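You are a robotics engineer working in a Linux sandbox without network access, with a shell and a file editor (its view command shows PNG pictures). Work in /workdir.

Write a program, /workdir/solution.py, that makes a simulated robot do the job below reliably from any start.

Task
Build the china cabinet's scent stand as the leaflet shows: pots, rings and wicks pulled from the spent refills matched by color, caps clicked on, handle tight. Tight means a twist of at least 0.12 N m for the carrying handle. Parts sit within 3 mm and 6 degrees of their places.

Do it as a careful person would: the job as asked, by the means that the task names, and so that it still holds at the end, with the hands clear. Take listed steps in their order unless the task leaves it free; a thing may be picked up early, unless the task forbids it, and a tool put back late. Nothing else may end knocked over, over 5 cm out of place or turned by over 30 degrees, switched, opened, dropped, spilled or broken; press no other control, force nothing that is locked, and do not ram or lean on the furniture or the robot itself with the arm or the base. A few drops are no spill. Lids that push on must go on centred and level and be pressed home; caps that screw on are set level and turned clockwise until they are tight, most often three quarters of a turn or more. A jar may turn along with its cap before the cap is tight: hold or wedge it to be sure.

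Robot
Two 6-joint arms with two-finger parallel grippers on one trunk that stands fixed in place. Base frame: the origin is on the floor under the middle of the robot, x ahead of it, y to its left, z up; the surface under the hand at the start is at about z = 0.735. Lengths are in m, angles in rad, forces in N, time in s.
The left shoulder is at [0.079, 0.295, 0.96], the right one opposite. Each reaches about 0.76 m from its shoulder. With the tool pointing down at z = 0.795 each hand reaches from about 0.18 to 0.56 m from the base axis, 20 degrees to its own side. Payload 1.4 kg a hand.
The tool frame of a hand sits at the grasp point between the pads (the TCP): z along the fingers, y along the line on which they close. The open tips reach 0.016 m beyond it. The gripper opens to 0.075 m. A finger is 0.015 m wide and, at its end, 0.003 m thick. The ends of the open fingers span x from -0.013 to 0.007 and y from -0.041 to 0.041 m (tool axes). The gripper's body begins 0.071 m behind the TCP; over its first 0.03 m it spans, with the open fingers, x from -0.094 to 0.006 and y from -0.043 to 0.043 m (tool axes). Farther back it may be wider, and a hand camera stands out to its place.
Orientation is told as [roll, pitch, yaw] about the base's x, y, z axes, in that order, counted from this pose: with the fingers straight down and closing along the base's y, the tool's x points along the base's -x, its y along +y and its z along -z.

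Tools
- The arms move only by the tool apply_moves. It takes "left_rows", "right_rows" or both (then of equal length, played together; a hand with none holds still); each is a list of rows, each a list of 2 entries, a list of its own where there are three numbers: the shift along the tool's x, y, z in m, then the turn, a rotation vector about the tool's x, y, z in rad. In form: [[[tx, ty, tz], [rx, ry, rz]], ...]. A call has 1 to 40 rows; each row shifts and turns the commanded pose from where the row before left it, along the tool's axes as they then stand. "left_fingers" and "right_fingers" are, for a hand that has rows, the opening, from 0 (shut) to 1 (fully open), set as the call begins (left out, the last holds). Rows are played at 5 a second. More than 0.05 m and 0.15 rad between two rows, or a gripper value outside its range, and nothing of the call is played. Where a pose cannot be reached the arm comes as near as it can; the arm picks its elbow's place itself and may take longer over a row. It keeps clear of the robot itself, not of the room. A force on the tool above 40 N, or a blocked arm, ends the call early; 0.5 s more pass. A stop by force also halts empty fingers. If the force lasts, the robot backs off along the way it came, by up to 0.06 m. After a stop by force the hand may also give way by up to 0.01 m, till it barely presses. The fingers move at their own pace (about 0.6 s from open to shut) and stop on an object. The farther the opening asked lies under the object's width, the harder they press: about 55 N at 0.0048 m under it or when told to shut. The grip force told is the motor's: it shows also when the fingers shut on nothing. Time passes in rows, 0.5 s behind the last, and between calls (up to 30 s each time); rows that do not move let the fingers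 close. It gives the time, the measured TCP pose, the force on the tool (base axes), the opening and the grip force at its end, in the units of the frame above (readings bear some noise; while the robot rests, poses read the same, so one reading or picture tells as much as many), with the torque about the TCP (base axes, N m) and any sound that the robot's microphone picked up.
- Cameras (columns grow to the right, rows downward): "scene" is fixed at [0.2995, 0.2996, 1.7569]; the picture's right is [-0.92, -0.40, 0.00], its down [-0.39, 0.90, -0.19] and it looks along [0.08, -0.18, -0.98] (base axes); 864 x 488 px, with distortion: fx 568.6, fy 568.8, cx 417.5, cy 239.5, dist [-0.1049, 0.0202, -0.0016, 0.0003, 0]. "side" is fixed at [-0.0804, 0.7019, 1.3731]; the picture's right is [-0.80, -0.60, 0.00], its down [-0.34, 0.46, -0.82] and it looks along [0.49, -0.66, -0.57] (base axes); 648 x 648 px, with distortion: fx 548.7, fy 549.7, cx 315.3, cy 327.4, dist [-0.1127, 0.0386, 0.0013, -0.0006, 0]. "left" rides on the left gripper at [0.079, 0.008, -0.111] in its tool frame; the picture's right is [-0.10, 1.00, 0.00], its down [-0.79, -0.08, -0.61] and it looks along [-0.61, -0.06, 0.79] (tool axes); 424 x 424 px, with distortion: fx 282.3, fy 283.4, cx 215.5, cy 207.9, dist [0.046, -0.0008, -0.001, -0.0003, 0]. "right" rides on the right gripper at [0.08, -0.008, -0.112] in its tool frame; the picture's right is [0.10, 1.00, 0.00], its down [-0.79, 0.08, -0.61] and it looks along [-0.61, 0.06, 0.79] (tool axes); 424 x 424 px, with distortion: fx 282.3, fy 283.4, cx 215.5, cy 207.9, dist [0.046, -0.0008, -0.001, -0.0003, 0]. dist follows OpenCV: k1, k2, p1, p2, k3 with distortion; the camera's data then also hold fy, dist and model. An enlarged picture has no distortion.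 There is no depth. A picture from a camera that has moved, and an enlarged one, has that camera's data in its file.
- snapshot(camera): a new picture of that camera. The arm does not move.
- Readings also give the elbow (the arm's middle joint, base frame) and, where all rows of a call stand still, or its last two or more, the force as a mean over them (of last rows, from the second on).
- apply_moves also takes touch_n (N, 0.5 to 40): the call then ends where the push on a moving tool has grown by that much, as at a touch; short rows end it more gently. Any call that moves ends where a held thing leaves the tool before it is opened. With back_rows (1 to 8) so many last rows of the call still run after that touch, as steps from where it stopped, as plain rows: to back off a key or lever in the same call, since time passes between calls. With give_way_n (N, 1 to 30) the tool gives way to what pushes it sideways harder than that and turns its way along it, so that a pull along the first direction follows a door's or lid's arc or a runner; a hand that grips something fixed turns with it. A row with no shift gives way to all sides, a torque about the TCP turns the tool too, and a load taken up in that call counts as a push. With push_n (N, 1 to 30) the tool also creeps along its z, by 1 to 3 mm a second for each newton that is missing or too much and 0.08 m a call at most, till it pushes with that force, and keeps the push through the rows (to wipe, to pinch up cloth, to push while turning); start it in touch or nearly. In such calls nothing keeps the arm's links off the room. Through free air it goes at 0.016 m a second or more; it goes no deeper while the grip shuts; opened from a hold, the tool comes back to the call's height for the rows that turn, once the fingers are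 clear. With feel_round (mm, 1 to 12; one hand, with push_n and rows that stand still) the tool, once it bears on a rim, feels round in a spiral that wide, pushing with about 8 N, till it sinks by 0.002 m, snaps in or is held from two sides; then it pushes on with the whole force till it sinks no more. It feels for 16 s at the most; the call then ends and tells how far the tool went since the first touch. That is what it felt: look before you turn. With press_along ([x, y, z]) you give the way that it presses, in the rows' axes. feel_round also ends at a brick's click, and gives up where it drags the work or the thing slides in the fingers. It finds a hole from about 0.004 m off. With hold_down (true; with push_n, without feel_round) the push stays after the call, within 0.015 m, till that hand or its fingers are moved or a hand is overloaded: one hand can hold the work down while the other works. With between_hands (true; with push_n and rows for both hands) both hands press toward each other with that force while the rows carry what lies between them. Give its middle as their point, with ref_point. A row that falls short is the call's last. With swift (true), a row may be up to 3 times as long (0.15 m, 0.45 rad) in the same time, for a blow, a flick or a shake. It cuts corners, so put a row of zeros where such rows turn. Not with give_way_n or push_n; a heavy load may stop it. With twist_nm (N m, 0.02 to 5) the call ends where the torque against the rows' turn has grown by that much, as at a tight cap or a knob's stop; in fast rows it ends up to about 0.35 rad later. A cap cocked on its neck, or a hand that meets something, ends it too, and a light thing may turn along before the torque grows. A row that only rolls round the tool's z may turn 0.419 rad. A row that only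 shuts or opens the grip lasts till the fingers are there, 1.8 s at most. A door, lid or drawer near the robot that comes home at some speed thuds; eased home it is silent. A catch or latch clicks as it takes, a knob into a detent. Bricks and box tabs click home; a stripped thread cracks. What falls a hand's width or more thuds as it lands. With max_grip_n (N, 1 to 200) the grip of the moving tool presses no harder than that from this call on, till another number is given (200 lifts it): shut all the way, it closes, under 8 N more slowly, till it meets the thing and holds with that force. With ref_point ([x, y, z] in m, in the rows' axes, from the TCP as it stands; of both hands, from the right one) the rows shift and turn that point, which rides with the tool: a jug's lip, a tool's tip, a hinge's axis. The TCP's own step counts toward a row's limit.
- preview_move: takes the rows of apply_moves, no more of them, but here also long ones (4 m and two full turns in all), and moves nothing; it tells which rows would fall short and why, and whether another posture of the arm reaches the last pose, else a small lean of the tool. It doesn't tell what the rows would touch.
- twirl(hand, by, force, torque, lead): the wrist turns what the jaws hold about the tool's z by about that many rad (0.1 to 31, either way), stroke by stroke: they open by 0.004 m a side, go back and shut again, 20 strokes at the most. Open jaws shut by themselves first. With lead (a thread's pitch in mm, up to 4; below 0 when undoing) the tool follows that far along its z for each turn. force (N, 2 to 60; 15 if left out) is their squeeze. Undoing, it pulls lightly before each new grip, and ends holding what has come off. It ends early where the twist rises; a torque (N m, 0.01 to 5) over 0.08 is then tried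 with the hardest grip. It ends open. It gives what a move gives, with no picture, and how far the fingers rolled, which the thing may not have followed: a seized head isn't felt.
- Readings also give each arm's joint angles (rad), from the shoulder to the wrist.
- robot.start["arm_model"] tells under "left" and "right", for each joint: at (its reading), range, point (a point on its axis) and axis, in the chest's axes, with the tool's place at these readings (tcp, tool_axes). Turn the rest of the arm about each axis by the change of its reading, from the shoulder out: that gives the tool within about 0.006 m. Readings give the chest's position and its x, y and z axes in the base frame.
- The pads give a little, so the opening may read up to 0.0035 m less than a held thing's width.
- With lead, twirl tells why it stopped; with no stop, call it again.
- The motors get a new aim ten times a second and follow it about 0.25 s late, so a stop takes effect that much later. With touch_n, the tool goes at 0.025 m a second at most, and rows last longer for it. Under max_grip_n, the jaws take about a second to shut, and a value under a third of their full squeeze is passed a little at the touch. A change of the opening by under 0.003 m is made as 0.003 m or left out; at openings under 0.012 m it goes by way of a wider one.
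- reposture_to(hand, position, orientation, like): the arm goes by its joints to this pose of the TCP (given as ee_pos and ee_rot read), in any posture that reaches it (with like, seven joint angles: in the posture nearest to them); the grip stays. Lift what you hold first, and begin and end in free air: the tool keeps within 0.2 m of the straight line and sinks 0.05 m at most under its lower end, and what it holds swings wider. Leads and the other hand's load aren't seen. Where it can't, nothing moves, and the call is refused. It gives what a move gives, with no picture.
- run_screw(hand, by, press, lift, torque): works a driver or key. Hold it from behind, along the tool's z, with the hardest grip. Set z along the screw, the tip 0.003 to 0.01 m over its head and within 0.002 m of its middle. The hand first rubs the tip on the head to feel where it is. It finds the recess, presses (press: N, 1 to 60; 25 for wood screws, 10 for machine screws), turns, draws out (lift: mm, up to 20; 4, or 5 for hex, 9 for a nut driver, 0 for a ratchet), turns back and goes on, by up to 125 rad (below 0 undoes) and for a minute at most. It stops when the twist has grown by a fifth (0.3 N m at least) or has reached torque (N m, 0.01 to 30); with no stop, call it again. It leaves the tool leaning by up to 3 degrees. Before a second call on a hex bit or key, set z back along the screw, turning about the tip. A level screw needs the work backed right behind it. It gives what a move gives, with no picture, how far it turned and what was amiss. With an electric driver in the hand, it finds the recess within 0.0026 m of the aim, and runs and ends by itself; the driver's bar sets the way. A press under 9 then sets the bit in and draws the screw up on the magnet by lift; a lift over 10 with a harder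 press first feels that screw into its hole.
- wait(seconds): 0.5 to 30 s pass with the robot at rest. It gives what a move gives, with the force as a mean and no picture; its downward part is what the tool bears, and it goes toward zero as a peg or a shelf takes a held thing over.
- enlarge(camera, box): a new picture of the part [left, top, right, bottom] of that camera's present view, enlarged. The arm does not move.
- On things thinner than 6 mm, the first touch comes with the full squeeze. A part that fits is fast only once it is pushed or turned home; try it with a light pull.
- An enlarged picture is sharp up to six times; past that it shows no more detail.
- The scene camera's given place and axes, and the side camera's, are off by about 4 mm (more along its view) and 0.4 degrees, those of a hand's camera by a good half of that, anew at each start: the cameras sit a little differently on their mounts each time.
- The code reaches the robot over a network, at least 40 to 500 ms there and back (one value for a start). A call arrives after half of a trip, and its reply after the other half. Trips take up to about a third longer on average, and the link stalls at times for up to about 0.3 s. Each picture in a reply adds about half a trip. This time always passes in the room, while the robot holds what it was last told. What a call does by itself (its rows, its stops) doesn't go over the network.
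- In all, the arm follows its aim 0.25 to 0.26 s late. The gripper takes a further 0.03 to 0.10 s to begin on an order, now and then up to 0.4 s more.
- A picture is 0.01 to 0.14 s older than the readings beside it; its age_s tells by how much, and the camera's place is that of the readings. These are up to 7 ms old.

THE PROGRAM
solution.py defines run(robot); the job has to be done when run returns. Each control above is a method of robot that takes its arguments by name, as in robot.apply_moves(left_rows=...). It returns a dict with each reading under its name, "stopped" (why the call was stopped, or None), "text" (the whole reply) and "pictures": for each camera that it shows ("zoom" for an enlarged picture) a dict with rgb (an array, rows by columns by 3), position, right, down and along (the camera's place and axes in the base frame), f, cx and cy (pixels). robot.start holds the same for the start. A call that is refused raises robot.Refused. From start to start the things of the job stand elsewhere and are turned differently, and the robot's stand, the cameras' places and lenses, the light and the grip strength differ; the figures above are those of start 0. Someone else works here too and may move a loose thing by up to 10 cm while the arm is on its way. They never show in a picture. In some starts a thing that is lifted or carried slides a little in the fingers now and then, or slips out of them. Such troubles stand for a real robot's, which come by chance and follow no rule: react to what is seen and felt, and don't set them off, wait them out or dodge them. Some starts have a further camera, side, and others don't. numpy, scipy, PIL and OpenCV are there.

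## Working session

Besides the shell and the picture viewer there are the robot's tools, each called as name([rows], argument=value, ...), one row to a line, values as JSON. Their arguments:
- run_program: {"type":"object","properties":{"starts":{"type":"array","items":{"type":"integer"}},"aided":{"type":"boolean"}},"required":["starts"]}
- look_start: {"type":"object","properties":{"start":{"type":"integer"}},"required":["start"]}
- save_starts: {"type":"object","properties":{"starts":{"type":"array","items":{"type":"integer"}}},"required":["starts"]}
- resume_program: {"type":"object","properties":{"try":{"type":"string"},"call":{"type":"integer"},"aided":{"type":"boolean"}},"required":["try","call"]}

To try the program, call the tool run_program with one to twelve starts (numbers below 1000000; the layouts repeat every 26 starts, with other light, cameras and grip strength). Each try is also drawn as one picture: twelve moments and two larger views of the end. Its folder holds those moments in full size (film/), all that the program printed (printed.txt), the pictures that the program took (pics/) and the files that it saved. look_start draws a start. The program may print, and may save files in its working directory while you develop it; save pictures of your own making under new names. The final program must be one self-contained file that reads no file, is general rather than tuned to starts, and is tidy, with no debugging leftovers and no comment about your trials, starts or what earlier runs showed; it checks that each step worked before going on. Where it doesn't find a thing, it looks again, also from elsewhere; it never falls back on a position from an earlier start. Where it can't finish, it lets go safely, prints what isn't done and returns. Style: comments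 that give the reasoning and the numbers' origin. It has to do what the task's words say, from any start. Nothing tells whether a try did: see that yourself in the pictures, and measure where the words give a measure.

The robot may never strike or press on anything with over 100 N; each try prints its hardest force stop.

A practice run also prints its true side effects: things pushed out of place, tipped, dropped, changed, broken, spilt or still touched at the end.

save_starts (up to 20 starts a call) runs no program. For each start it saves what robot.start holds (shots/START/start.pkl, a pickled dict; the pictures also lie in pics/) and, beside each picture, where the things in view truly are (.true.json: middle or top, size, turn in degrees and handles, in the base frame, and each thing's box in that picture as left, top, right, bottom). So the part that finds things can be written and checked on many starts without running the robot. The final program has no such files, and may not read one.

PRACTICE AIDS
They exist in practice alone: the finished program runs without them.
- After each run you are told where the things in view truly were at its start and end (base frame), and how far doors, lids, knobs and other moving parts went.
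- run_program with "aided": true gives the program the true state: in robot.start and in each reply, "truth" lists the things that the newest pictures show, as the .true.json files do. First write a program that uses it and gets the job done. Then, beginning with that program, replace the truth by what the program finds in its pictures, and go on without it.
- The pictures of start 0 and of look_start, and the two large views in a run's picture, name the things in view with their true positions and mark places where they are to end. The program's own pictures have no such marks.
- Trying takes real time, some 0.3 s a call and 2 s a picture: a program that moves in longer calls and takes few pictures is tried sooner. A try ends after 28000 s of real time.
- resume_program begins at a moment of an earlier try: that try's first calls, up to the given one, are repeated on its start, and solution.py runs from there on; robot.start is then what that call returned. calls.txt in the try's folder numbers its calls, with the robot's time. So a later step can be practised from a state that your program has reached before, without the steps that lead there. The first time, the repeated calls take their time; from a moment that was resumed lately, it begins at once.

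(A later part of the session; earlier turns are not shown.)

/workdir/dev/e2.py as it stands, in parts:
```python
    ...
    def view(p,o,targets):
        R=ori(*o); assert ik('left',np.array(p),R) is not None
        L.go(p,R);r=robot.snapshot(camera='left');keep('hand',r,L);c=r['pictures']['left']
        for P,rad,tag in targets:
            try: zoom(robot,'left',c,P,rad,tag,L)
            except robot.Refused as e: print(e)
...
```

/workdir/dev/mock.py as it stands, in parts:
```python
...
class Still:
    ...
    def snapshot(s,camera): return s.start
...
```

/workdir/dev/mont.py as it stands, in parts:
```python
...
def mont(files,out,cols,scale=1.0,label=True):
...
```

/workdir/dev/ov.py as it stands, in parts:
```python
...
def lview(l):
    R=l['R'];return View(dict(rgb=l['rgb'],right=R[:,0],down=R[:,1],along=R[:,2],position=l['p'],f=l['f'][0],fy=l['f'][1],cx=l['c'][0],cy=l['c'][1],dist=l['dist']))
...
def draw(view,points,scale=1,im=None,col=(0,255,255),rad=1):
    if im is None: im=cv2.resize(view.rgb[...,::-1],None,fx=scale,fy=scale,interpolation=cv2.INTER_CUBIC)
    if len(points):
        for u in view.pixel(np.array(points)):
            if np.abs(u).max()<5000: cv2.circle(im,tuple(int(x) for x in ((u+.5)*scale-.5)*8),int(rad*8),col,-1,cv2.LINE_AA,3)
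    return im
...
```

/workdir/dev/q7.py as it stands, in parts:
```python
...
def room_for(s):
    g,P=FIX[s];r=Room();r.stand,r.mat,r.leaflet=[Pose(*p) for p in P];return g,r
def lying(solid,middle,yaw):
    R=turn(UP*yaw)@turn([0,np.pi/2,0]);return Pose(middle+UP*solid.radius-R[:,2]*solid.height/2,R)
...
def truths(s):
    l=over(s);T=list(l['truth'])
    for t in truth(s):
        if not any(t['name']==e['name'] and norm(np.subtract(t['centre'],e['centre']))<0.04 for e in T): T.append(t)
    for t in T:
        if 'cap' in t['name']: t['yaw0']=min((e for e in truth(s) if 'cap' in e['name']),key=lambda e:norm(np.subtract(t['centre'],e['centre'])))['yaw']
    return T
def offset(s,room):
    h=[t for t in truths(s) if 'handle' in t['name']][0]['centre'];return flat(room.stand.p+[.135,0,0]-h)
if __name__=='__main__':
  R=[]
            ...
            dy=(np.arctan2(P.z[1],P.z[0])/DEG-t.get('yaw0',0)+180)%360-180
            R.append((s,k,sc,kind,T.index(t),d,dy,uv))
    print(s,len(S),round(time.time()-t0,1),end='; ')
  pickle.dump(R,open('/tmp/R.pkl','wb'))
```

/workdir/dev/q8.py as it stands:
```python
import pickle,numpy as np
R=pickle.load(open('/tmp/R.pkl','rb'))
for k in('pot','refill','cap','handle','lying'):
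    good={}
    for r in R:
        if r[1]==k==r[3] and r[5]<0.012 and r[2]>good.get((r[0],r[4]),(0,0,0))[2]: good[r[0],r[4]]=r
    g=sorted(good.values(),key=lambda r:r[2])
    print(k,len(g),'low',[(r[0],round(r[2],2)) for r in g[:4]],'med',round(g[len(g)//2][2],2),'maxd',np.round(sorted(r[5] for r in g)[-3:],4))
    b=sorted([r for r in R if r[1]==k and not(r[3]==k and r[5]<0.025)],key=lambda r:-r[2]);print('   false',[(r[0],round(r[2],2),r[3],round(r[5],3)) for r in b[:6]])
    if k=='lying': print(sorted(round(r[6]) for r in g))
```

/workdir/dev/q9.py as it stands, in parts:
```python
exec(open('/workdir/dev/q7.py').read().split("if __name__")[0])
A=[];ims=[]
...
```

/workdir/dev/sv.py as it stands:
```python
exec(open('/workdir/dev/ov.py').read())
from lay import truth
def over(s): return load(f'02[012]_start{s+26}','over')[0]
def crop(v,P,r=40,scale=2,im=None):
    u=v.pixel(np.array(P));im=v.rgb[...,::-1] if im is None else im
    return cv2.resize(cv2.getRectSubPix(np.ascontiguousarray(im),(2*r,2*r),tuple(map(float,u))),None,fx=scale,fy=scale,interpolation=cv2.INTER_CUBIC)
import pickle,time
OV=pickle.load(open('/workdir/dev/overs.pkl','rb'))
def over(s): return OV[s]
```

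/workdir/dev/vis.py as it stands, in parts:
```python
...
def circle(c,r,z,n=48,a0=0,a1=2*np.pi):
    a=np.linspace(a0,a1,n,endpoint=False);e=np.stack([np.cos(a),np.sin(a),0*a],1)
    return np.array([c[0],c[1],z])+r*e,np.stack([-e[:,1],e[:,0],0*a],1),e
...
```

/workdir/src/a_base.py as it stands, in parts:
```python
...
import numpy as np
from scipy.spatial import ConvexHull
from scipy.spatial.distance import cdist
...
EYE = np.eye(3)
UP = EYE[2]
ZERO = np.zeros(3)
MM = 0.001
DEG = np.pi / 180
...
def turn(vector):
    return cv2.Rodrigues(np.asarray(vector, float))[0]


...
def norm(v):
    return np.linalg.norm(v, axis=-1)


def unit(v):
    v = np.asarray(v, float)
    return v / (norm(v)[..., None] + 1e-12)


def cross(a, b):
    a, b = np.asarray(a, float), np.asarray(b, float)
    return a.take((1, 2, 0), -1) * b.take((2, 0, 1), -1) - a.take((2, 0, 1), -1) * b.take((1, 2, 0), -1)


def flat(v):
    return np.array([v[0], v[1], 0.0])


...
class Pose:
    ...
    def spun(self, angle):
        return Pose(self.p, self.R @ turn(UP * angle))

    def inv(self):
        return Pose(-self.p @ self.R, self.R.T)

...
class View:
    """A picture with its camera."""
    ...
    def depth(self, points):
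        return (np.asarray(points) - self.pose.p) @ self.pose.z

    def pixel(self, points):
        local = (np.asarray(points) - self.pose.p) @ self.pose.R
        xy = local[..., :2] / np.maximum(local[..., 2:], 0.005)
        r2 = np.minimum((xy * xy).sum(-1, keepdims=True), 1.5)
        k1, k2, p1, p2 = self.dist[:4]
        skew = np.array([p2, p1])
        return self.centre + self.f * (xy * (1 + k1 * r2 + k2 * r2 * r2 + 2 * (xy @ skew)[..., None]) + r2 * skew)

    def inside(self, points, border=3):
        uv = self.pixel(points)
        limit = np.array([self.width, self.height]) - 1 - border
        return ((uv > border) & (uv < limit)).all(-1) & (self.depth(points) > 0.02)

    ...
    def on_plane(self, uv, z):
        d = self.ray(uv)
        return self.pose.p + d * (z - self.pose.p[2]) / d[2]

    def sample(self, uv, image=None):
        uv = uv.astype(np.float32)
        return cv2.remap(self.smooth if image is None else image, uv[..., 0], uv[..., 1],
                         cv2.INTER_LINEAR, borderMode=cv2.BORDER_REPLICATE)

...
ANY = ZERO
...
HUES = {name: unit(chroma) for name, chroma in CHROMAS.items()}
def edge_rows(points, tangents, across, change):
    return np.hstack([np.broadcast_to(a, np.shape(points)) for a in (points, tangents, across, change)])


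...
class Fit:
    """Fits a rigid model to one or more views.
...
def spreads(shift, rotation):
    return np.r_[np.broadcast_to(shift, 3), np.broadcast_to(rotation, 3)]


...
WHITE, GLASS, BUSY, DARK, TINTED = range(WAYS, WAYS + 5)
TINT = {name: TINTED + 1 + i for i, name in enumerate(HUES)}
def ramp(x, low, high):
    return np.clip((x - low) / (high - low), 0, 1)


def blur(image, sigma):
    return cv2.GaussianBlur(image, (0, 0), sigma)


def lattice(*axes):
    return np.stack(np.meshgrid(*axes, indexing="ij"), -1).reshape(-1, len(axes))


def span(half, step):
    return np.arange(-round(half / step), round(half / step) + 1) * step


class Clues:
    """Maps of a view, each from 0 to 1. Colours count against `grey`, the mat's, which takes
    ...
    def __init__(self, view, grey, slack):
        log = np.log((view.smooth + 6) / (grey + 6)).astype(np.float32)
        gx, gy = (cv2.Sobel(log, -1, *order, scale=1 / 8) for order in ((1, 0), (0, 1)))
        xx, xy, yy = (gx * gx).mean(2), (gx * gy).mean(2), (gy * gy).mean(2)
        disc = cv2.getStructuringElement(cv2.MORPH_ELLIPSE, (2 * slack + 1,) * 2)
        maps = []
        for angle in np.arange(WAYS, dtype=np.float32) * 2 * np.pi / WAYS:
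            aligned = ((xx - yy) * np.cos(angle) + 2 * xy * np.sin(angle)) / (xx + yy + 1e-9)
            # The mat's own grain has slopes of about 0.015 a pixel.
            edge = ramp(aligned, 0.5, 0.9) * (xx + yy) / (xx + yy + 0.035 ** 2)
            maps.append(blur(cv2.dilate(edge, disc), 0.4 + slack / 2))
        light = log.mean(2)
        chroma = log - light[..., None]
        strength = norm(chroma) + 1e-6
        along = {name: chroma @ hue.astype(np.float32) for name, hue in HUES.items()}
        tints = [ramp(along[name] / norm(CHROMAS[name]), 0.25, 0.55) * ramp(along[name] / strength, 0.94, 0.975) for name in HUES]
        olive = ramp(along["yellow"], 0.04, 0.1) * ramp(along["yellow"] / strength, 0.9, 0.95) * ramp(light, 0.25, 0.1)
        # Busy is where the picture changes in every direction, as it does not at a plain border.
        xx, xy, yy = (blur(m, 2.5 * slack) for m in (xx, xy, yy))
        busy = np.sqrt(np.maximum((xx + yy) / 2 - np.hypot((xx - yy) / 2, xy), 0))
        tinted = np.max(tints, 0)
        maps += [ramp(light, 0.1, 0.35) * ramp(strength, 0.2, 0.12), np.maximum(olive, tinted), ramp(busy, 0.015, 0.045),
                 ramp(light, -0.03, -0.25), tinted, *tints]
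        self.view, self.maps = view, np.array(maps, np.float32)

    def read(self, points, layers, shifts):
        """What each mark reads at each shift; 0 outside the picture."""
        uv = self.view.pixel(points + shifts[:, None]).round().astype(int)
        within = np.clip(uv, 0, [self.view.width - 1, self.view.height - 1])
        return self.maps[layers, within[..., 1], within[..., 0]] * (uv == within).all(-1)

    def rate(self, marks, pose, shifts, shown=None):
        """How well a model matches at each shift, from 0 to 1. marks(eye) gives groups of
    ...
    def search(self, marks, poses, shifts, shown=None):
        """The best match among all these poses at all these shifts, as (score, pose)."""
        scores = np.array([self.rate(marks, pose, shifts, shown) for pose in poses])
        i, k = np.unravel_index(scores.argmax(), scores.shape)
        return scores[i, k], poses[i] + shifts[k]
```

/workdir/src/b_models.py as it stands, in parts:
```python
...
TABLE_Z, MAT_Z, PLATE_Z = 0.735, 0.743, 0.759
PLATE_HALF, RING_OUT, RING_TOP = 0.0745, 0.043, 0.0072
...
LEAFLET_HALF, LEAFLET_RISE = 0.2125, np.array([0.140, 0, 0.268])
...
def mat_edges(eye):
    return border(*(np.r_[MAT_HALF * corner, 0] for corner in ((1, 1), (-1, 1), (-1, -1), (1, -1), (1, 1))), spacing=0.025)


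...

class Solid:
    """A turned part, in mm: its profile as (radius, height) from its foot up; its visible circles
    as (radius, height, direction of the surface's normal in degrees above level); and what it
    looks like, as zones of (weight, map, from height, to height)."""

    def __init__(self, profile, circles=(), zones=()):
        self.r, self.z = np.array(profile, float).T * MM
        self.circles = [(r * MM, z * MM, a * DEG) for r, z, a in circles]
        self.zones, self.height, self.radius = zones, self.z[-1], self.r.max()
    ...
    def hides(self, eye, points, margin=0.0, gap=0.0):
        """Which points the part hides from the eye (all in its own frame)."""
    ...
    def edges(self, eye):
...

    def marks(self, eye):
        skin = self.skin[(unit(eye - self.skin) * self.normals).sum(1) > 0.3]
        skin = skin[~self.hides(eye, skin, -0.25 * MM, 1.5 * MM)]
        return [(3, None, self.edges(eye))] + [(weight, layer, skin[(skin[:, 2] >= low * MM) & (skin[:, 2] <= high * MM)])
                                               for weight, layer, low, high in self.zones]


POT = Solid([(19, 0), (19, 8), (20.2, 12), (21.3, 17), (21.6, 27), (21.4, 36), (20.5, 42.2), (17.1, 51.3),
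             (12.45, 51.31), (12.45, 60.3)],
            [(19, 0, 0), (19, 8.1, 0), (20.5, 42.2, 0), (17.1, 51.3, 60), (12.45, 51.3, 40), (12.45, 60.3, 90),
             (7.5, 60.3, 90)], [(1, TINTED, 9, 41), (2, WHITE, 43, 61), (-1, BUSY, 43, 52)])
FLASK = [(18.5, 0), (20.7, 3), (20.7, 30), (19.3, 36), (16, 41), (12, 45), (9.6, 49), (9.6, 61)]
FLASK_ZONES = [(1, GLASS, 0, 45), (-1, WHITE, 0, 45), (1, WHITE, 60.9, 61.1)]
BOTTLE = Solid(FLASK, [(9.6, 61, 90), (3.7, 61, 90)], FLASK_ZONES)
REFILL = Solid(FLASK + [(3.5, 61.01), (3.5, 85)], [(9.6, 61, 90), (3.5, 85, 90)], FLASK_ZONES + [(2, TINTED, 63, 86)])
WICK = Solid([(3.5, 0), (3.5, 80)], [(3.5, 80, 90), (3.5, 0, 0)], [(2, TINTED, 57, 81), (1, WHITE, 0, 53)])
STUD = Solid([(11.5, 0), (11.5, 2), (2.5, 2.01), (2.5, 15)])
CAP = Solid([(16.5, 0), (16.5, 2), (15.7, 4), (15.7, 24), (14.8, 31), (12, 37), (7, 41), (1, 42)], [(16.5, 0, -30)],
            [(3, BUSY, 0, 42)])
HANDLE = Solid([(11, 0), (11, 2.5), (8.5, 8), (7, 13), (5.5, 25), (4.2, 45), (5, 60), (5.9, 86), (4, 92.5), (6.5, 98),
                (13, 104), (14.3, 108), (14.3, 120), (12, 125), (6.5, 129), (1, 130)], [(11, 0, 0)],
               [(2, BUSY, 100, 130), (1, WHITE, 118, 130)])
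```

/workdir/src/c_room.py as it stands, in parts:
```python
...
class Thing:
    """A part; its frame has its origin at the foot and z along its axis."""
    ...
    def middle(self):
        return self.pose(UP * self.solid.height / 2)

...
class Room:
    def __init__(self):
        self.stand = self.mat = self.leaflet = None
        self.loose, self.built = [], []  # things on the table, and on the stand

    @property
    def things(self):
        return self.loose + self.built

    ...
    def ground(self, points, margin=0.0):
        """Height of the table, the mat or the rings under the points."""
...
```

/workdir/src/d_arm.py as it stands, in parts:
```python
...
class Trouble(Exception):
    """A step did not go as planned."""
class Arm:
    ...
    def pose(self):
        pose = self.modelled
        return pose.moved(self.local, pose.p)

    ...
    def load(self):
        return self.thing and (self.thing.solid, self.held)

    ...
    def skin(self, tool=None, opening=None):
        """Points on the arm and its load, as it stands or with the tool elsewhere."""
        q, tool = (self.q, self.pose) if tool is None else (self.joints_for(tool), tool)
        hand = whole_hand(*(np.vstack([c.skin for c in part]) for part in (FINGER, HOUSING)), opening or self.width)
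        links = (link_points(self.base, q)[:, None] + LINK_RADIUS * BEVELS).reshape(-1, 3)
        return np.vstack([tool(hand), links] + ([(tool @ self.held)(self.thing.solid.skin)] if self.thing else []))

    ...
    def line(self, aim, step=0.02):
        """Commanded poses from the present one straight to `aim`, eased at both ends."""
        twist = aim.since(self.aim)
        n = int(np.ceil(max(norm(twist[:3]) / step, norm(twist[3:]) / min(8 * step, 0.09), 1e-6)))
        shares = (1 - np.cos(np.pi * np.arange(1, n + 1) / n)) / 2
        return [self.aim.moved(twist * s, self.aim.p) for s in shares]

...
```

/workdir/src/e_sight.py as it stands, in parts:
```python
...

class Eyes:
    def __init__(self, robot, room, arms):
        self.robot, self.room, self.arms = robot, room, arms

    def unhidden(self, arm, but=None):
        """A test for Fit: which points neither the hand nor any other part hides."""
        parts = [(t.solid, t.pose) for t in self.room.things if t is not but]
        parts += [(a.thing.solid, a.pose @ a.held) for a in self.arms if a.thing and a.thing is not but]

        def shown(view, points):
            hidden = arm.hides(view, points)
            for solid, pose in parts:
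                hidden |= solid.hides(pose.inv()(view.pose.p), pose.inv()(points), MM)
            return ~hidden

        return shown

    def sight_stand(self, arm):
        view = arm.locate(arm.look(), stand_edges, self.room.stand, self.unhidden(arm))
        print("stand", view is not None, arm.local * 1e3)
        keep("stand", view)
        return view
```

View /workdir/pics/m1.png

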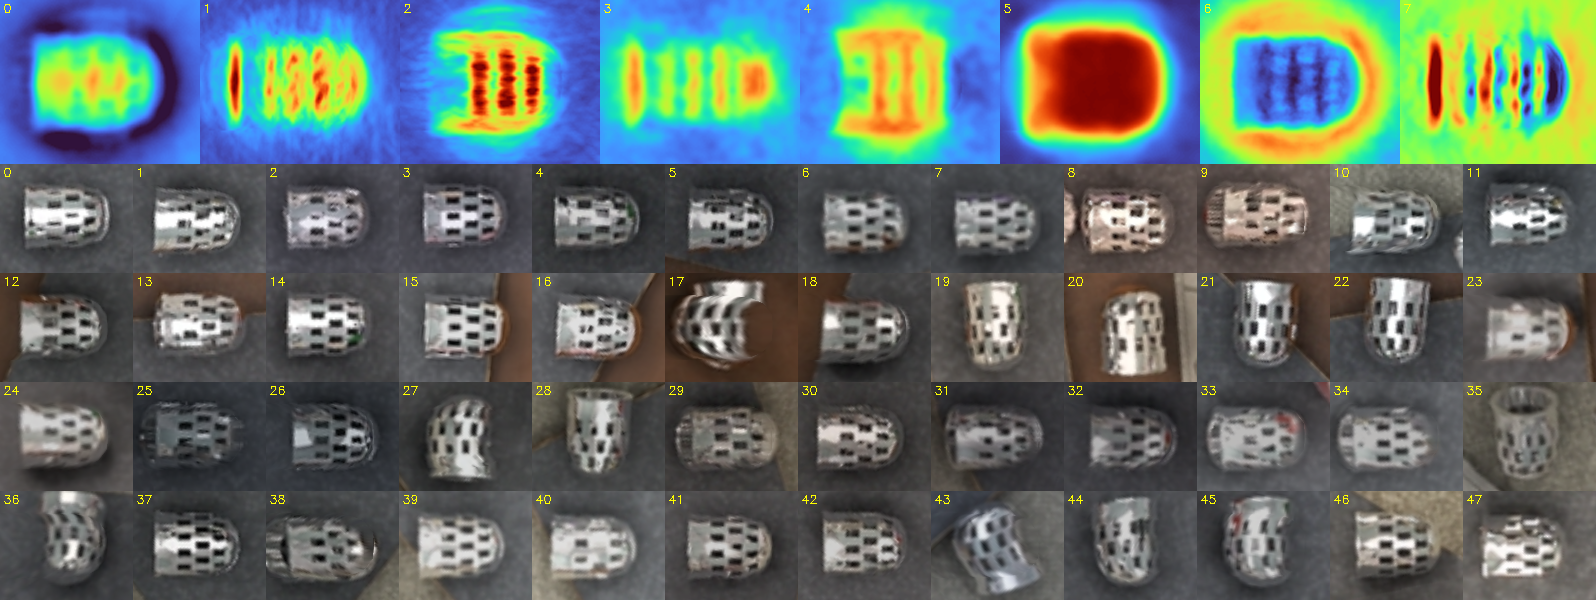

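```bash
cd /workdir && python3 - <<'E'
b=open('src/b_models.py').read()
i=b.index('    def marks(self, eye):');j=b.index('POT = Solid')
b=b[:i]+'''    def marks(self, eye):
        facing = (unit(eye - self.skin) * self.normals).sum(1) > 0.3
        facing[facing] = ~self.hides(eye, self.skin[facing], -0.25 * MM, 1.5 * MM)
        around = unit(cross(UP, self.skin))
        groups = [(3, None, self.edges(eye))]
        for weight, layer, *heights in self.zones:
            if not heights:  # the ground round it
                halo = (self.skin + 8 * MM * self.normals)[::3]
                groups.append((weight, layer, halo[~self.hides(eye, 2 * halo - eye, 6 * MM)]))
                continue
            zone = facing & (self.skin[:, 2] >= heights[0] * MM) & (self.skin[:, 2] <= heights[1] * MM)
            points, rising = self.skin[zone], cross(self.normals[zone], around[zone])
            if layer in (RIBS, HOOPS):
                lines = (rising, around[zone]) if layer == RIBS else (around[zone], rising)
                layer, points = None, edge_rows(points, *lines, ANY)
            groups.append((weight, layer, points))
        return groups


'''+b[j:]
b=b.replace("[(3, BUSY, 0, 42)])","[(2, BUSY, 0, 42), (2, RIBS, 11, 35), (-1, HOOPS, 3, 9), (1, HOOPS, 36, 41), (-2, BUSY), (0.5, DARK)])")
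b=b.replace("[(2, BUSY, 100, 130), (1, WHITE, 118, 130)])","[(2, BUSY, 100, 130), (2, WHITE, 112, 130), (2, RIBS, 112, 129), (-2, BUSY), (-1, DARK)])")
b=b.replace("class Solid:",'RIBS, HOOPS = "ribs", "hoops"  # zones with edges along the axis, and round it\n\n\nclass Solid:')
open('src/b_models.py','w').write(b)
q=open('dev/q7.py').read()
q=q.replace("    for t in T:\n        if 'cap'","    for t in list(T):\n        if 'wick' in t['name'] and not any('refill' in e['name'] and norm(np.subtract(t['centre'],e['centre']))<0.04 for e in T): T.append(dict(t,name='refill'))\n    for t in T:\n        if 'cap'")
q=q.replace("T.index(t),d,dy,uv)","T.index(t),d,dy,uv,(P.p,P.R))")
open('dev/q7.py','w').write(q)
E
cat >> dev/q8.py <<'E'
# per metal thing: margin of the right hypothesis over the best wrong one
M={}
for r in R:
    if r[3] in('cap','handle','lying') and r[5]<0.04 and r[1] in('cap','handle','lying'): M.setdefault((r[0],r[4],r[3]),{}).setdefault(r[1],[]).append(r[2])
out=sorted((round(max(v.get(k[2],[0]))-max(max(x) for n,x in v.items() if n!=k[2]),2),k[0],k[2],{n:round(max(x),2) for n,x in v.items()}) for k,v in M.items())
for o in out[:14]: print(o)
E
python3 dev/q7.py;python3 dev/q8.py | sed 's/np.float64//g'
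```

```text
0 37 6.4; 1 29 5.4; 2 59 11.2; 3 24 4.4; 4 31 5.6; 5 30 5.4; 6 33 6.1; 7 34 6.0; 8 36 5.9; 9 47 7.8; 10 30 5.0; 11 36 6.0; 12 35 5.9; 13 37 5.9; 14 33 5.2; 15 43 6.9; 16 27 4.6; 17 23 3.7; 18 31 5.2; 19 39 6.6; 20 30 5.1; 21 33 5.4; 22 26 4.3; 23 30 5.0; 24 35 5.8; 25 36 5.9; pot 104 low [(24, (0.73)), (7, (0.75)), (1, (0.8)), (8, (0.8))] med 0.85 maxd [0.003  0.003  0.0033]
   false [(5, (0.6), 'refill', (0.007)), (22, (0.58), 'refill', (0.002)), (22, (0.58), 'refill', (0.002)), (22, (0.57), 'cap', (0.003)), (6, (0.57), 'refill', (0.003)), (22, (0.56), 'cap', (0.003))]
refill 104 low [(24, (0.73)), (24, (0.75)), (13, (0.75)), (13, (0.81))] med 0.88 maxd [0.0043 0.0047 0.005 ]
   false [(15, (0.57), 'refill', (0.223)), (14, (0.57), 'lying', (0.016)), (15, (0.56), 'refill', (0.19)), (15, (0.56), 'refill', (0.191)), (19, (0.55), 'lying', (0.018)), (16, (0.55), 'lying', (0.015))]
cap 5 low [(22, (0.7)), (22, (0.72)), (4, (0.73)), (6, (0.73))] med 0.73 maxd [0.0017 0.0028 0.0054]
   false [(6, (0.78), 'lying', (0.013)), (6, (0.77), 'lying', (0.013)), (5, (0.77), 'lying', (0.011)), (6, (0.77), 'lying', (0.012)), (5, (0.76), 'lying', (0.012)), (5, (0.76), 'lying', (0.014))]
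handle 26 low [(12, (0.63)), (24, (0.66)), (3, (0.67)), (6, (0.67))] med 0.73 maxd [0.0023 0.0024 0.0027]
   false [(4, (0.73), 'cap', (0.003)), (4, (0.73), 'cap', (0.007)), (4, (0.73), 'cap', (0.006)), (10, (0.72), 'lying', (0.004)), (22, (0.72), 'cap', (0.006)), (14, (0.72), 'lying', (0.013))]
lying 99 low [(18, (0.66)), (2, (0.73)), (12, (0.73)), (5, (0.73))] med 0.82 maxd [0.0071 0.0085 0.0097]
   false [(6, (0.7), 'cap', (0.002)), (13, (0.7), 'cap', (0.001)), (3, (0.7), 'refill', (0.002)), (10, (0.7), 'refill', (0.003)), (16, (0.7), 'refill', (0.002)), (7, (0.7), 'refill', (0.007))]
[-117, -102, -97, -93, -91, -86, -84, -82, -79, -10, -7, -7, -7, -6, -6, -5, -5, -5, -5, -4, -4, -4, -4, -3, -3, -3, -3, -3, -3, -3, -1, -1, -1, -1, 0, 0, 0, 0, 0, 0, 1, 1, 1, 1, 1, 1, 2, 2, 2, 2, 2, 2, 2, 2, 3, 3, 3, 3, 4, 4, 4, 4, 5, 6, 6, 6, 6, 7, 7, 7, 7, 8, 8, 8, 8, 9, 9, 10, 80, 81, 81, 84, 84, 85, 85, 86, 87, 87, 88, 89, 90, 90, 91, 94, 96, 97, 97, 100, 177]Traceback (most recent call last):
  File "/workdir/dev/q8.py", line 15, in <module>
    out=sorted((round(max(v.get(k[2],[0]))-max(max(x) for n,x in v.items() if n!=k[2]),2),k[0],k[2],{n:round(max(x),2) for n,x in v.items()}) for k,v in M.items())
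  File "/workdir/dev/q8.py", line 15, in <genexpr>
    out=sorted((round(max(v.get(k[2],[0]))-max(max(x) for n,x in v.items() if n!=k[2]),2),k[0],k[2],{n:round(max(x),2) for n,x in v.items()}) for k,v in M.items())
                                           ~~~^^^^^^^^^^^^^^^^^^^^^^^^^^^^^^^^^^^^^^^^
ValueError: max() iterable argument is empty
```

```bash
cd /workdir && sed -i 's/-max(max(x) for n,x in v.items() if n!=k\[2\])/-max([0]+[max(x) for n,x in v.items() if n!=k[2]])/' dev/q8.py; python3 dev/q8.py | sed 's/np.float64//g' | tail -14
cat > dev/q10.py <<'E'
exec(open('/workdir/dev/q7.py').read().split("if __name__")[0])
R=pickle.load(open('/tmp/R.pkl','rb'));G={}
for r in R:
    if r[1]==r[3] and r[5]<0.012 and r[2]>G.get((r[0],r[4]),(0,0,0))[2]: G[r[0],r[4]]=r
ims=[]
for r in G.values():
    if r[1]=='lying' and (abs(r[6])>15 or r[2]<0.76 or r[5]>0.005):
        v=lview(over(r[0]));P=Pose(*r[8]);im=draw(v,[P.p],rad=1.5,col=(0,0,255));im=draw(v,[P(UP*.042)],im=im,rad=1.5,col=(0,255,0));c=crop(v,P(UP*.021),36,2,im);cv2.putText(c,f'L{r[0]} {r[2]:.2f}',(30,138),0,.45,(0,255,255));ims.append(c)
mont(ims,'/workdir/pics/m1.png',10,1)
E
python3 dev/q10.py
```

```text
pot 104 low [(24, (0.73)), (7, (0.75)), (1, (0.8)), (8, (0.8))] med 0.85 maxd [0.003  0.003  0.0033]
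   false [(5, (0.6), 'refill', (0.007)), (22, (0.58), 'refill', (0.002)), (22, (0.58), 'refill', (0.002)), (22, (0.57), 'cap', (0.003)), (6, (0.57), 'refill', (0.003)), (22, (0.56), 'cap', (0.003))]
refill 104 low [(24, (0.73)), (24, (0.75)), (13, (0.75)), (13, (0.81))] med 0.88 maxd [0.0043 0.0047 0.005 ]
   false [(15, (0.57), 'refill', (0.223)), (14, (0.57), 'lying', (0.016)), (15, (0.56), 'refill', (0.19)), (15, (0.56), 'refill', (0.191)), (19, (0.55), 'lying', (0.018)), (16, (0.55), 'lying', (0.015))]
cap 5 low [(22, (0.7)), (22, (0.72)), (4, (0.73)), (6, (0.73))] med 0.73 maxd [0.0017 0.0028 0.0054]
   false [(6, (0.78), 'lying', (0.013)), (6, (0.77), 'lying', (0.013)), (5, (0.77), 'lying', (0.011)), (6, (0.77), 'lying', (0.012)), (5, (0.76), 'lying', (0.012)), (5, (0.76), 'lying', (0.014))]
handle 26 low [(12, (0.63)), (24, (0.66)), (3, (0.67)), (6, (0.67))] med 0.73 maxd [0.0023 0.0024 0.0027]
   false [(4, (0.73), 'cap', (0.003)), (4, (0.73), 'cap', (0.007)), (4, (0.73), 'cap', (0.006)), (10, (0.72), 'lying', (0.004)), (22, (0.72), 'cap', (0.006)), (14, (0.72), 'lying', (0.013))]
lying 99 low [(18, (0.66)), (2, (0.73)), (12, (0.73)), (5, (0.73))] med 0.82 maxd [0.0071 0.0085 0.0097]
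   false [(6, (0.7), 'cap', (0.002)), (13, (0.7), 'cap', (0.001)), (3, (0.7), 'refill', (0.002)), (10, (0.7), 'refill', (0.003)), (16, (0.7), 'refill', (0.002)), (7, (0.7), 'refill', (0.007))]
[-117, -102, -97, -93, -91, -86, -84, -82, -79, -10, -7, -7, -7, -6, -6, -5, -5, -5, -5, -4, -4, -4, -4, -3, -3, -3, -3, -3, -3, -3, -1, -1, -1, -1, 0, 0, 0, 0, 0, 0, 1, 1, 1, 1, 1, 1, 2, 2, 2, 2, 2, 2, 2, 2, 3, 3, 3, 3, 4, 4, 4, 4, 5, 6, 6, 6, 6, 7, 7, 7, 7, 8, 8, 8, 8, 9, 9, 10, 80, 81, 81, 84, 84, 85, 85, 86, 87, 87, 88, 89, 90, 90, 91, 94, 96, 97, 97, 100, 177]Traceback (most recent call last):
  File "/workdir/dev/q8.py", line 15, in <module>
    out=sorted((round(max(v.get(k[2],[0]))-max([0]+[max(x) for n,x in v.items() if n!=k[2]]),2),k[0],k[2],{n:round(max(x),2) for n,x in v.items()}) for k,v in M.items())
TypeError: '<' not supported between instances of 'dict' and 'dict'
```

View /workdir/pics/m1.png

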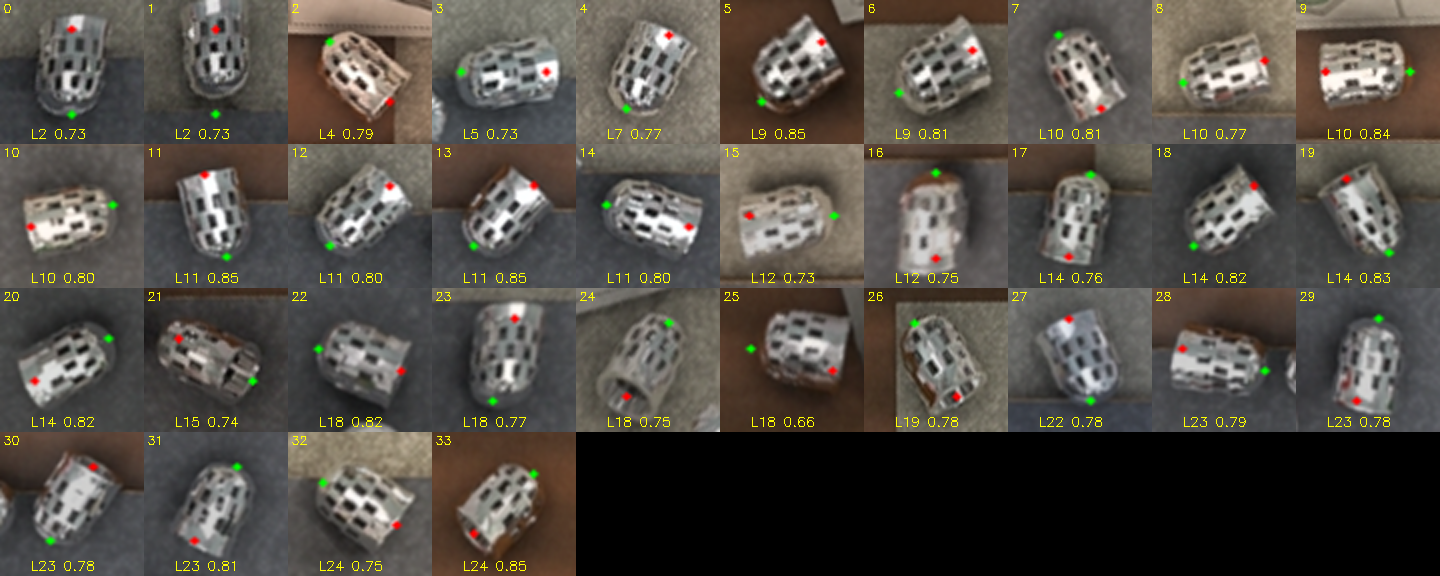

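```bash
cd /workdir && sed -i 's/\[(16.5, 0, -30)\],/[(16.5, 0, 0), (15.5, 0, -90)],/' src/b_models.py && cat > dev/q11.py <<'E'
exec(open('/workdir/dev/q7.py').read().split("if __name__")[0])
import os
C={}
def clues(s):
    if s not in C:
        v=lview(over(s));g,room=room_for(s);c=Clues(v,g,1);c.maps=c.maps.astype(np.float16);C.clear();C[s]=c,room
    return C[s]
rows=[]
for s in range(26):
    c,room=clues(s);v=c.view;off=offset(s,room);sh=lattice(span(.008,.002),span(.008,.002),[0])
    for t in truths(s):
        if 'handle' in t['name'] or ('cap' in t['name'] and t['tilt']<45):
            ish='handle' in t['name'];uv=v.pixel(flat(t['centre'])+off+UP*(MAT_Z+(.12 if ish else .035)));line=[]
            for solid,h in((CAP,.035),(HANDLE,.12)):
                p=v.on_plane(uv,MAT_Z+h);p[2]=MAT_Z;sc,P=c.search(solid.marks,[Pose(p)],sh)
                G=solid.marks(P.inv()(v.pose.p));line+=[sc]+[c.rate(lambda e:[g],P,ZERO[None])[0] for g in G]
            p=v.on_plane(uv,MAT_Z+.016);p[2]=MAT_Z;line.append(c.search(CAP.marks,[lying(CAP,p,a) for a in np.arange(0,360,15)*DEG],sh)[0])
            rows.append((ish,s,line))
np.set_printoptions(precision=2)
for ish in(1,0):
    A=np.array([r[2] for r in rows if r[0]==ish]);print('handle' if ish else 'cap');print(A.mean(0));print(A.std(0));n=len(CAP.zones)+2
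    print('h-c',np.sort(A[:,n]-A[:,0]),'\nown-lying',np.sort(A[:,n if ish else 0]-A[:,-1]))
E
python3 dev/q11.py
```

```text
handle
[0.64 0.66 0.82 0.42 0.45 0.55 0.9  0.18 0.72 0.62 0.85 0.87 0.37 0.92 0.76 0.63]
[0.03 0.14 0.1  0.09 0.24 0.09 0.11 0.21 0.04 0.16 0.1  0.07 0.1  0.06 0.17 0.03]
h-c [0.01 0.01 0.03 0.03 0.04 0.04 0.04 0.06 0.06 0.07 0.07 0.08 0.08 0.08 0.08 0.1  0.1  0.1  0.11 0.11 0.12 0.14 0.14 0.15 0.15 0.16] 
own-lying [0.03 0.03 0.04 0.04 0.05 0.05 0.06 0.06 0.06 0.06 0.06 0.07 0.08 0.08 0.08 0.1  0.1  0.11 0.12 0.12 0.13 0.13 0.15 0.16 0.16 0.17]
cap
[0.72 0.84 0.93 0.38 0.27 0.75 0.92 0.64 0.69 0.72 0.92 0.69 0.33 0.9  0.36 0.69]
[0.01 0.07 0.05 0.13 0.1  0.03 0.01 0.24 0.04 0.2  0.06 0.04 0.08 0.03 0.16 0.01]
h-c [-0.1  -0.05 -0.01 -0.01  0.02] 
own-lying [0.02 0.02 0.03 0.05 0.05]
```

```bash
cd /workdir && python3 - <<'E'
b=open('src/b_models.py').read()
i=b.index('        for weight, layer, *heights');j=b.index('            points, rising')
b=b[:i]+'''        for weight, layer, low, high, *beside in self.zones:
            zone = (self.skin[:, 2] >= low * MM) & (self.skin[:, 2] <= high * MM)
            if beside:
                halo = (self.skin + beside[0] * MM * self.normals)[zone][::3]
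                groups.append((weight, layer, halo[~self.hides(eye, 2 * halo - eye, 0.7 * beside[0] * MM)]))
                continue
            zone &= facing
'''+b[j:]
b=b.replace("(-2, BUSY), (0.5, DARK)])","(-2, BUSY, 0, 42, 8), (2, DARK, 0, 42, 5)])")
b=b.replace("[(2, BUSY, 100, 130), (2, WHITE, 112, 130), (2, RIBS, 112, 129), (-2, BUSY), (-1, DARK)])","[(2, BUSY, 100, 130), (3, WHITE, 112, 130), (1, RIBS, 118, 128), (-2, BUSY, 0, 130, 8), (-3, DARK, 100, 130, 5)])")
open('src/b_models.py','w').write(b)
a=open('src/a_base.py').read()
a=a.replace("ramp(light, -0.03, -0.25), tinted","ramp(ground - light, 0.03, 0.18), tinted")
a=a.replace("        tinted = np.max(tints, 0)\n","        tinted = np.max(tints, 0)\n        ground = cv2.medianBlur(np.clip(128 + 100 * light, 0, 255).astype(np.uint8), 91) / np.float32(100) - 1.28\n")
open('src/a_base.py','w').write(a)
E
python3 dev/q11.py
```

```text
handle
[0.6  0.64 0.81 0.41 0.48 0.54 0.9  0.3  0.76 0.61 0.84 0.87 0.37 0.92 0.79 0.59]
[0.04 0.14 0.09 0.1  0.23 0.09 0.1  0.24 0.05 0.15 0.1  0.06 0.09 0.06 0.15 0.03]
h-c [0.01 0.06 0.06 0.07 0.08 0.11 0.11 0.13 0.13 0.13 0.14 0.14 0.17 0.17 0.18 0.2  0.21 0.23 0.23 0.23 0.23 0.24 0.24 0.24 0.25 0.28] 
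own-lying [0.05 0.09 0.09 0.09 0.13 0.13 0.13 0.14 0.15 0.15 0.16 0.17 0.17 0.18 0.18 0.19 0.21 0.21 0.22 0.22 0.22 0.23 0.23 0.23 0.24 0.27]
cap
[0.74 0.83 0.91 0.4  0.3  0.72 0.88 0.84 0.66 0.7  0.83 0.63 0.29 0.82 0.53 0.68]
[0.01 0.08 0.03 0.14 0.13 0.05 0.04 0.14 0.02 0.13 0.05 0.06 0.08 0.06 0.25 0.02]
h-c [-0.12 -0.08 -0.07 -0.05 -0.05] 
own-lying [0.03 0.04 0.05 0.06 0.07]
```

```bash
cd /workdir && python3 - <<'E'
e=open('src/e_sight.py').read()
head='''# ---------------------------------------------------------------------- sight

AREA = np.array([[0.17, -0.55], [0.97, 0.65]])  # the part of the table that is searched
YAWS = np.arange(0, 360, 15) * DEG
ON_GROUND = spreads([0.01, 0.01, 1e-5], [1e-5, 1e-5, 0.1])
# The height on a part's axis of what catches the eye (mouth, collar, knob, colour), standing and lying.
EYE_CATCHERS = {POT: (0.06, 0.025), REFILL: (0.061, 0.066), BOTTLE: (0.061, 0.055), HANDLE: (0.12, 0.114),
                CAP: (0.035, 0.021), WICK: (0.08, 0.068)}
LIKELY = 0.64  # parts rate 0.65 to 0.95 from above, other things up to 0.6


def from_above(view, closer=()):
    """A view redrawn at 1 mm a pixel as if its camera looked straight down; the enlarged
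    pictures in `closer` add detail. Each has its own exposure, which is evened out."""
    eye, size = view.pose.p, np.round((AREA[1] - AREA[0]) / MM).astype(int)
    grid = lattice(*(AREA[1, i] - np.arange(size[i]) * MM for i in (0, 1)), [MAT_Z]).reshape(*size, 3)
    coarse, seen = view.sample(view.pixel(grid), view.rgb), view.inside(grid, 1)
    rgb = np.where(seen[..., None], coarse, np.median(view.rgb, (0, 1)).astype(np.uint8))
    for tile in closer:
        within = tile.inside(grid, 1) & seen
        fine = tile.sample(tile.pixel(grid), tile.rgb)[within]
        rgb[within] = np.clip(fine * (coarse[within].mean(0) / fine.mean(0)), 0, 255)
    cy, cx = (AREA[1] - eye[:2]) / MM
    return View(dict(rgb=rgb, position=eye, right=-EYE[1], down=-EYE[0], along=-UP, f=(eye[2] - MAT_Z) / MM, cx=cx, cy=cy))


def grey_of(view, points):
    """The median colour at points of which most are on the bare mat."""
    return np.median(view.sample(view.pixel(points[view.inside(points)])[None])[0], 0)


def lying(solid, point, yaw, at):
    """The pose of a part on its side, with height `at` of its axis over a point on the ground."""
    R = turn(UP * yaw) @ turn([0, np.pi / 2, 0])
    return Pose(point + UP * solid.radius - R[:, 2] * at, R)


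'''
e=head+e[:e.index('class Eyes')]+'''class Eyes:
    def __init__(self, robot, room, arms):
        self.robot, self.room, self.arms = robot, room, arms

    # ---- the whole table

    def overview(self):
        """The scene camera's view from above, made of enlarged tiles of about 1 mm a pixel."""
        wide = View(self.robot.snapshot(camera="scene")["pictures"]["scene"])
        uv = wide.pixel(lattice(*(np.arange(*AREA[:, i], 0.02) for i in (0, 1)), [MAT_Z]))
        limit = np.array([wide.width, wide.height])
        tile = limit * min(1, 1.1 * wide.f[0] * MM / wide.depth(UP * MAT_Z + [0.45, 0, 0]))
        low, high = np.maximum(uv.min(0), 0), np.minimum(uv.max(0), limit)
        counts = np.ceil((high - low - 0.06 * tile) / (0.94 * tile)).astype(int)
        corners = np.clip(lattice(*(np.linspace(low[i], high[i] - tile[i], counts[i]) for i in (0, 1))), 0, limit - tile)
        boxes = [[int(v) for v in (*c, *(c + tile))] for c in corners if ((uv > c) & (uv < c + tile)).all(1).mean() > 0.03]
        return from_above(wide, [View(self.robot.enlarge(camera="scene", box=box)["pictures"]["zoom"]) for box in boxes])

    def find_fixtures(self, top):
        """The stand by its four rings, the mat round it, and the leaflet behind."""
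        room = self.room
        clues = Clues(top, grey_of(top, lattice(np.arange(0.28, 0.58, 0.01), span(0.33, 0.01), [MAT_Z])), 4)

        def find(what, marks, edges, middle, yaws, half):
            shifts = lattice(span(half[0], 0.006), span(half[1], 0.006), [0])
            score, pose = clues.search(marks, [middle.spun(yaw) for yaw in yaws * DEG], shifts)
            fit = Fit(top, edges, pose, ON_GROUND, (6, 4, 3, 2))
            if score < 0.45 or fit.share < 0.35:
                raise Trouble(f"the {what} is not to be seen")
            return fit.pose

        room.stand = find("stand", stand_marks, stand_edges, Pose([0.45, 0, PLATE_Z]), np.arange(0, 360, 6), (0.2, 0.3))
        room.mat = find("mat", lambda eye: [(1, None, mat_edges(eye))], mat_edges, Pose(flat(room.stand.p) + UP * MAT_Z),
                        span(10, 1), (0.1, 0.2))
        room.leaflet = find("leaflet", leaflet_marks, leaflet_edges, Pose([0.74, 0, TABLE_Z]), span(40, 2), (0.18, 0.35))

    def spots(self, clues):
        """Pixels that catch the eye, but for those of the stand and the leaflet."""
        top, room, spots = clues.view, self.room, []
        catchy = np.maximum(blur(clues.maps[BUSY], 6), 0.6 * blur(clues.maps[TINTED], 2.5))
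        while catchy.max() > 0.45:
            v, u = np.unravel_index(catchy.argmax(), catchy.shape)
            cv2.circle(catchy, (int(u), int(v)), 22, 0, -1)
            spots.append((u, v))
        end = LEAFLET_HALF * EYE[1]
        outlines = [room.stand(lattice(*[[-PLATE_HALF, PLATE_HALF]] * 2, [0])),
                    room.leaflet([end, -end, LEAFLET_RISE + end, LEAFLET_RISE - end]),
                    *(t.pose(t.solid.skin) for t in room.things), *(arm.skin()[:-1:5] for arm in ())]
        return [uv for uv in self.beside(top, spots, outlines) if norm(top.on_plane(uv, MAT_Z)[:2] - [0.3, 0]) < 0.55]

    @staticmethod
    def beside(view, spots, clouds):
        """The pixels that none of these clouds of points covers."""
        hulls = [cv2.convexHull(view.pixel(cloud).astype(np.float32)) for cloud in clouds]
        return [uv for uv in spots if all(cv2.pointPolygonTest(hull, tuple(map(float, uv)), True) < -4 for hull in hulls)]

    def match(self, clues, solid, uv, upright):
        """How well a standing or lying part explains a spot, and its pose."""
        at = EYE_CATCHERS[solid][not upright]
        point = clues.view.on_plane(uv, MAT_Z + (at if upright else solid.radius))
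        point[2] = self.room.ground(point)
        poses = [Pose(point)] if upright else [lying(solid, point, yaw, at) for yaw in YAWS]
        return clues.search(solid.marks, poses, lattice(span(0.012, 0.002), span(0.012, 0.002), [0]))

    def find_parts(self, top):
        """Looks for what is missing: the kinds that are easiest to tell come first."""
        room = self.room
        clues = Clues(top, grey_of(top, room.mat(lattice(span(0.14, 0.01), span(0.38, 0.01), [0]))), 1)
        spots = self.spots(clues)
        for solid, ways in ((POT, [True]), (REFILL, [True]), (BOTTLE, [True]), (HANDLE, [True]), (CAP, [True, False]),
                            (POT, [False]), (REFILL, [False]), (BOTTLE, [False]), (HANDLE, [False]), (WICK, [False])):
            wanted, found = [t for t in room.missing if t.solid is solid], []
            matches = [(*self.match(clues, solid, uv, way), uv) for uv in spots for way in ways if wanted]
            if solid is HANDLE:
                # From above, its knob is much like a standing cap: it is what looks the least so.
                matches = [(LIKELY + score - max(self.match(clues, CAP, uv, way)[0] for way in (True, False)), pose, uv)
                           for score, pose, uv in matches if score > 0.6]
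            for score, pose, uv in sorted(matches, key=lambda match: -match[0]):
                if score > LIKELY and len(found) < len(wanted) and uv in spots:
                    found.append(pose)
                    spots = self.beside(top, [s for s in spots if s != uv], [pose(solid.skin)])
                    note('found', solid, score, pose)
            # Which is which: by hue, and where the camera sees none, by where each was last.
            fits = [[self.tint(clues, t, pose) - (0.1 * norm(pose.p - t.pose.p) if t.pose else 0) for t in wanted] for pose in found]
            for i, k in zip(*linear_sum_assignment(np.reshape(fits, (len(found), len(wanted))), maximize=True)):
                wanted[k].pose = found[i]
                room.missing.remove(wanted[k])
                room.loose.append(wanted[k])

    @staticmethod
    def tint(clues, thing, pose, shown=None):
        """How much of a part's coloured zone has the thing's hue."""
        def marks(eye):
            return [(1, TINT[thing.colour], points) for _, layer, points in thing.solid.marks(eye) if layer == TINTED]

        return clues.rate(marks, pose, ZERO[None], shown)[0] if thing.colour else 0

    # ---- close looks

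'''+e[e.index('    def unhidden'):]
e=e.replace(", *(arm.skin()[:-1:5] for arm in ())]","]")
open('src/e_sight.py','w').write(e)
a=open('src/a_base.py').read()
a=a.replace("from scipy.spatial import ConvexHull","from scipy.optimize import linear_sum_assignment\nfrom scipy.spatial import ConvexHull")
open('src/a_base.py','w').write(a)
c=open('src/c_room.py').read()
c=c.replace("""        self.loose, self.built = [], []  # things on the table, and on the stand
""","""        self.loose, self.built = [], []  # things on the table, and on the stand
        # Things whose place is not known; at first, all that the leaflet lists.
        self.missing = [Thing(solid, None, colour) for solid in (POT, REFILL) for colour in HUES]
        self.missing += [Thing(solid, None) for solid in (CAP, CAP, CAP, CAP, HANDLE)]
""")
open('src/c_room.py','w').write(c)
E
cat > dev/q12.py <<'E'
exec(open('/workdir/dev/q7.py').read().split("if __name__")[0])
SOL=dict(POT=POT,BOTTLE=BOTTLE,REFILL=REFILL,WICK=WICK,CAP=CAP,HANDLE=HANDLE)
sname=lambda s:[k for k,v in SOL.items() if v is s][0]
N=[]
def note(tag,solid,score,pose): N.append((sname(solid),score))
OUT={}
for s in (map(int,sys.argv[1:]) if sys.argv[1:] else range(26)):
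    v=lview(over(s));g,room=room_for(s);e=Eyes(None,room,[]);t0=time.time();N.clear();e.find_parts(v);off=offset(s,room);T=truths(s);bad=[];worst=0
    for t in room.loose:
        key={POT:f'{t.colour} scent',REFILL:f'{t.colour} wick',CAP:'cap',HANDLE:'handle'}[t.solid]
        d,m=min(((norm((t.middle-off-m['centre'])[:2]),m) for m in T if key in m['name']),key=lambda x:x[0]);worst=max(worst,d)
        if d>0.008 or t.upright!=(m['tilt']<45): bad.append((key,round(d*1e3),t.upright))
    print(s,round(time.time()-t0,1),'missing',[sname(t.solid) for t in room.missing],bad,round(worst*1e3,1),{k:round(float(min(x for n,x in N if n==k)),2) for k,_ in N})
    OUT[s]=[(sname(t.solid),t.colour,t.pose.p,t.pose.R) for t in room.loose]
if len(OUT)==26: pickle.dump(OUT,open('/workdir/dev/parts.pkl','wb'))
E
python3 dev/q12.py
```

```text
Traceback (most recent call last):
  File "/workdir/dev/q12.py", line 8, in <module>
    v=lview(over(s));g,room=room_for(s);e=Eyes(None,room,[]);t0=time.time();N.clear();e.find_parts(v);off=offset(s,room);T=truths(s);bad=[];worst=0
                                                                                      ~~~~~~~~~~~~^^^
  File "<string>", line 1084, in find_parts
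  File "<string>", line 1084, in <genexpr>
  File "<string>", line 1070, in match
TypeError: lying() takes 3 positional arguments but 4 were given
```

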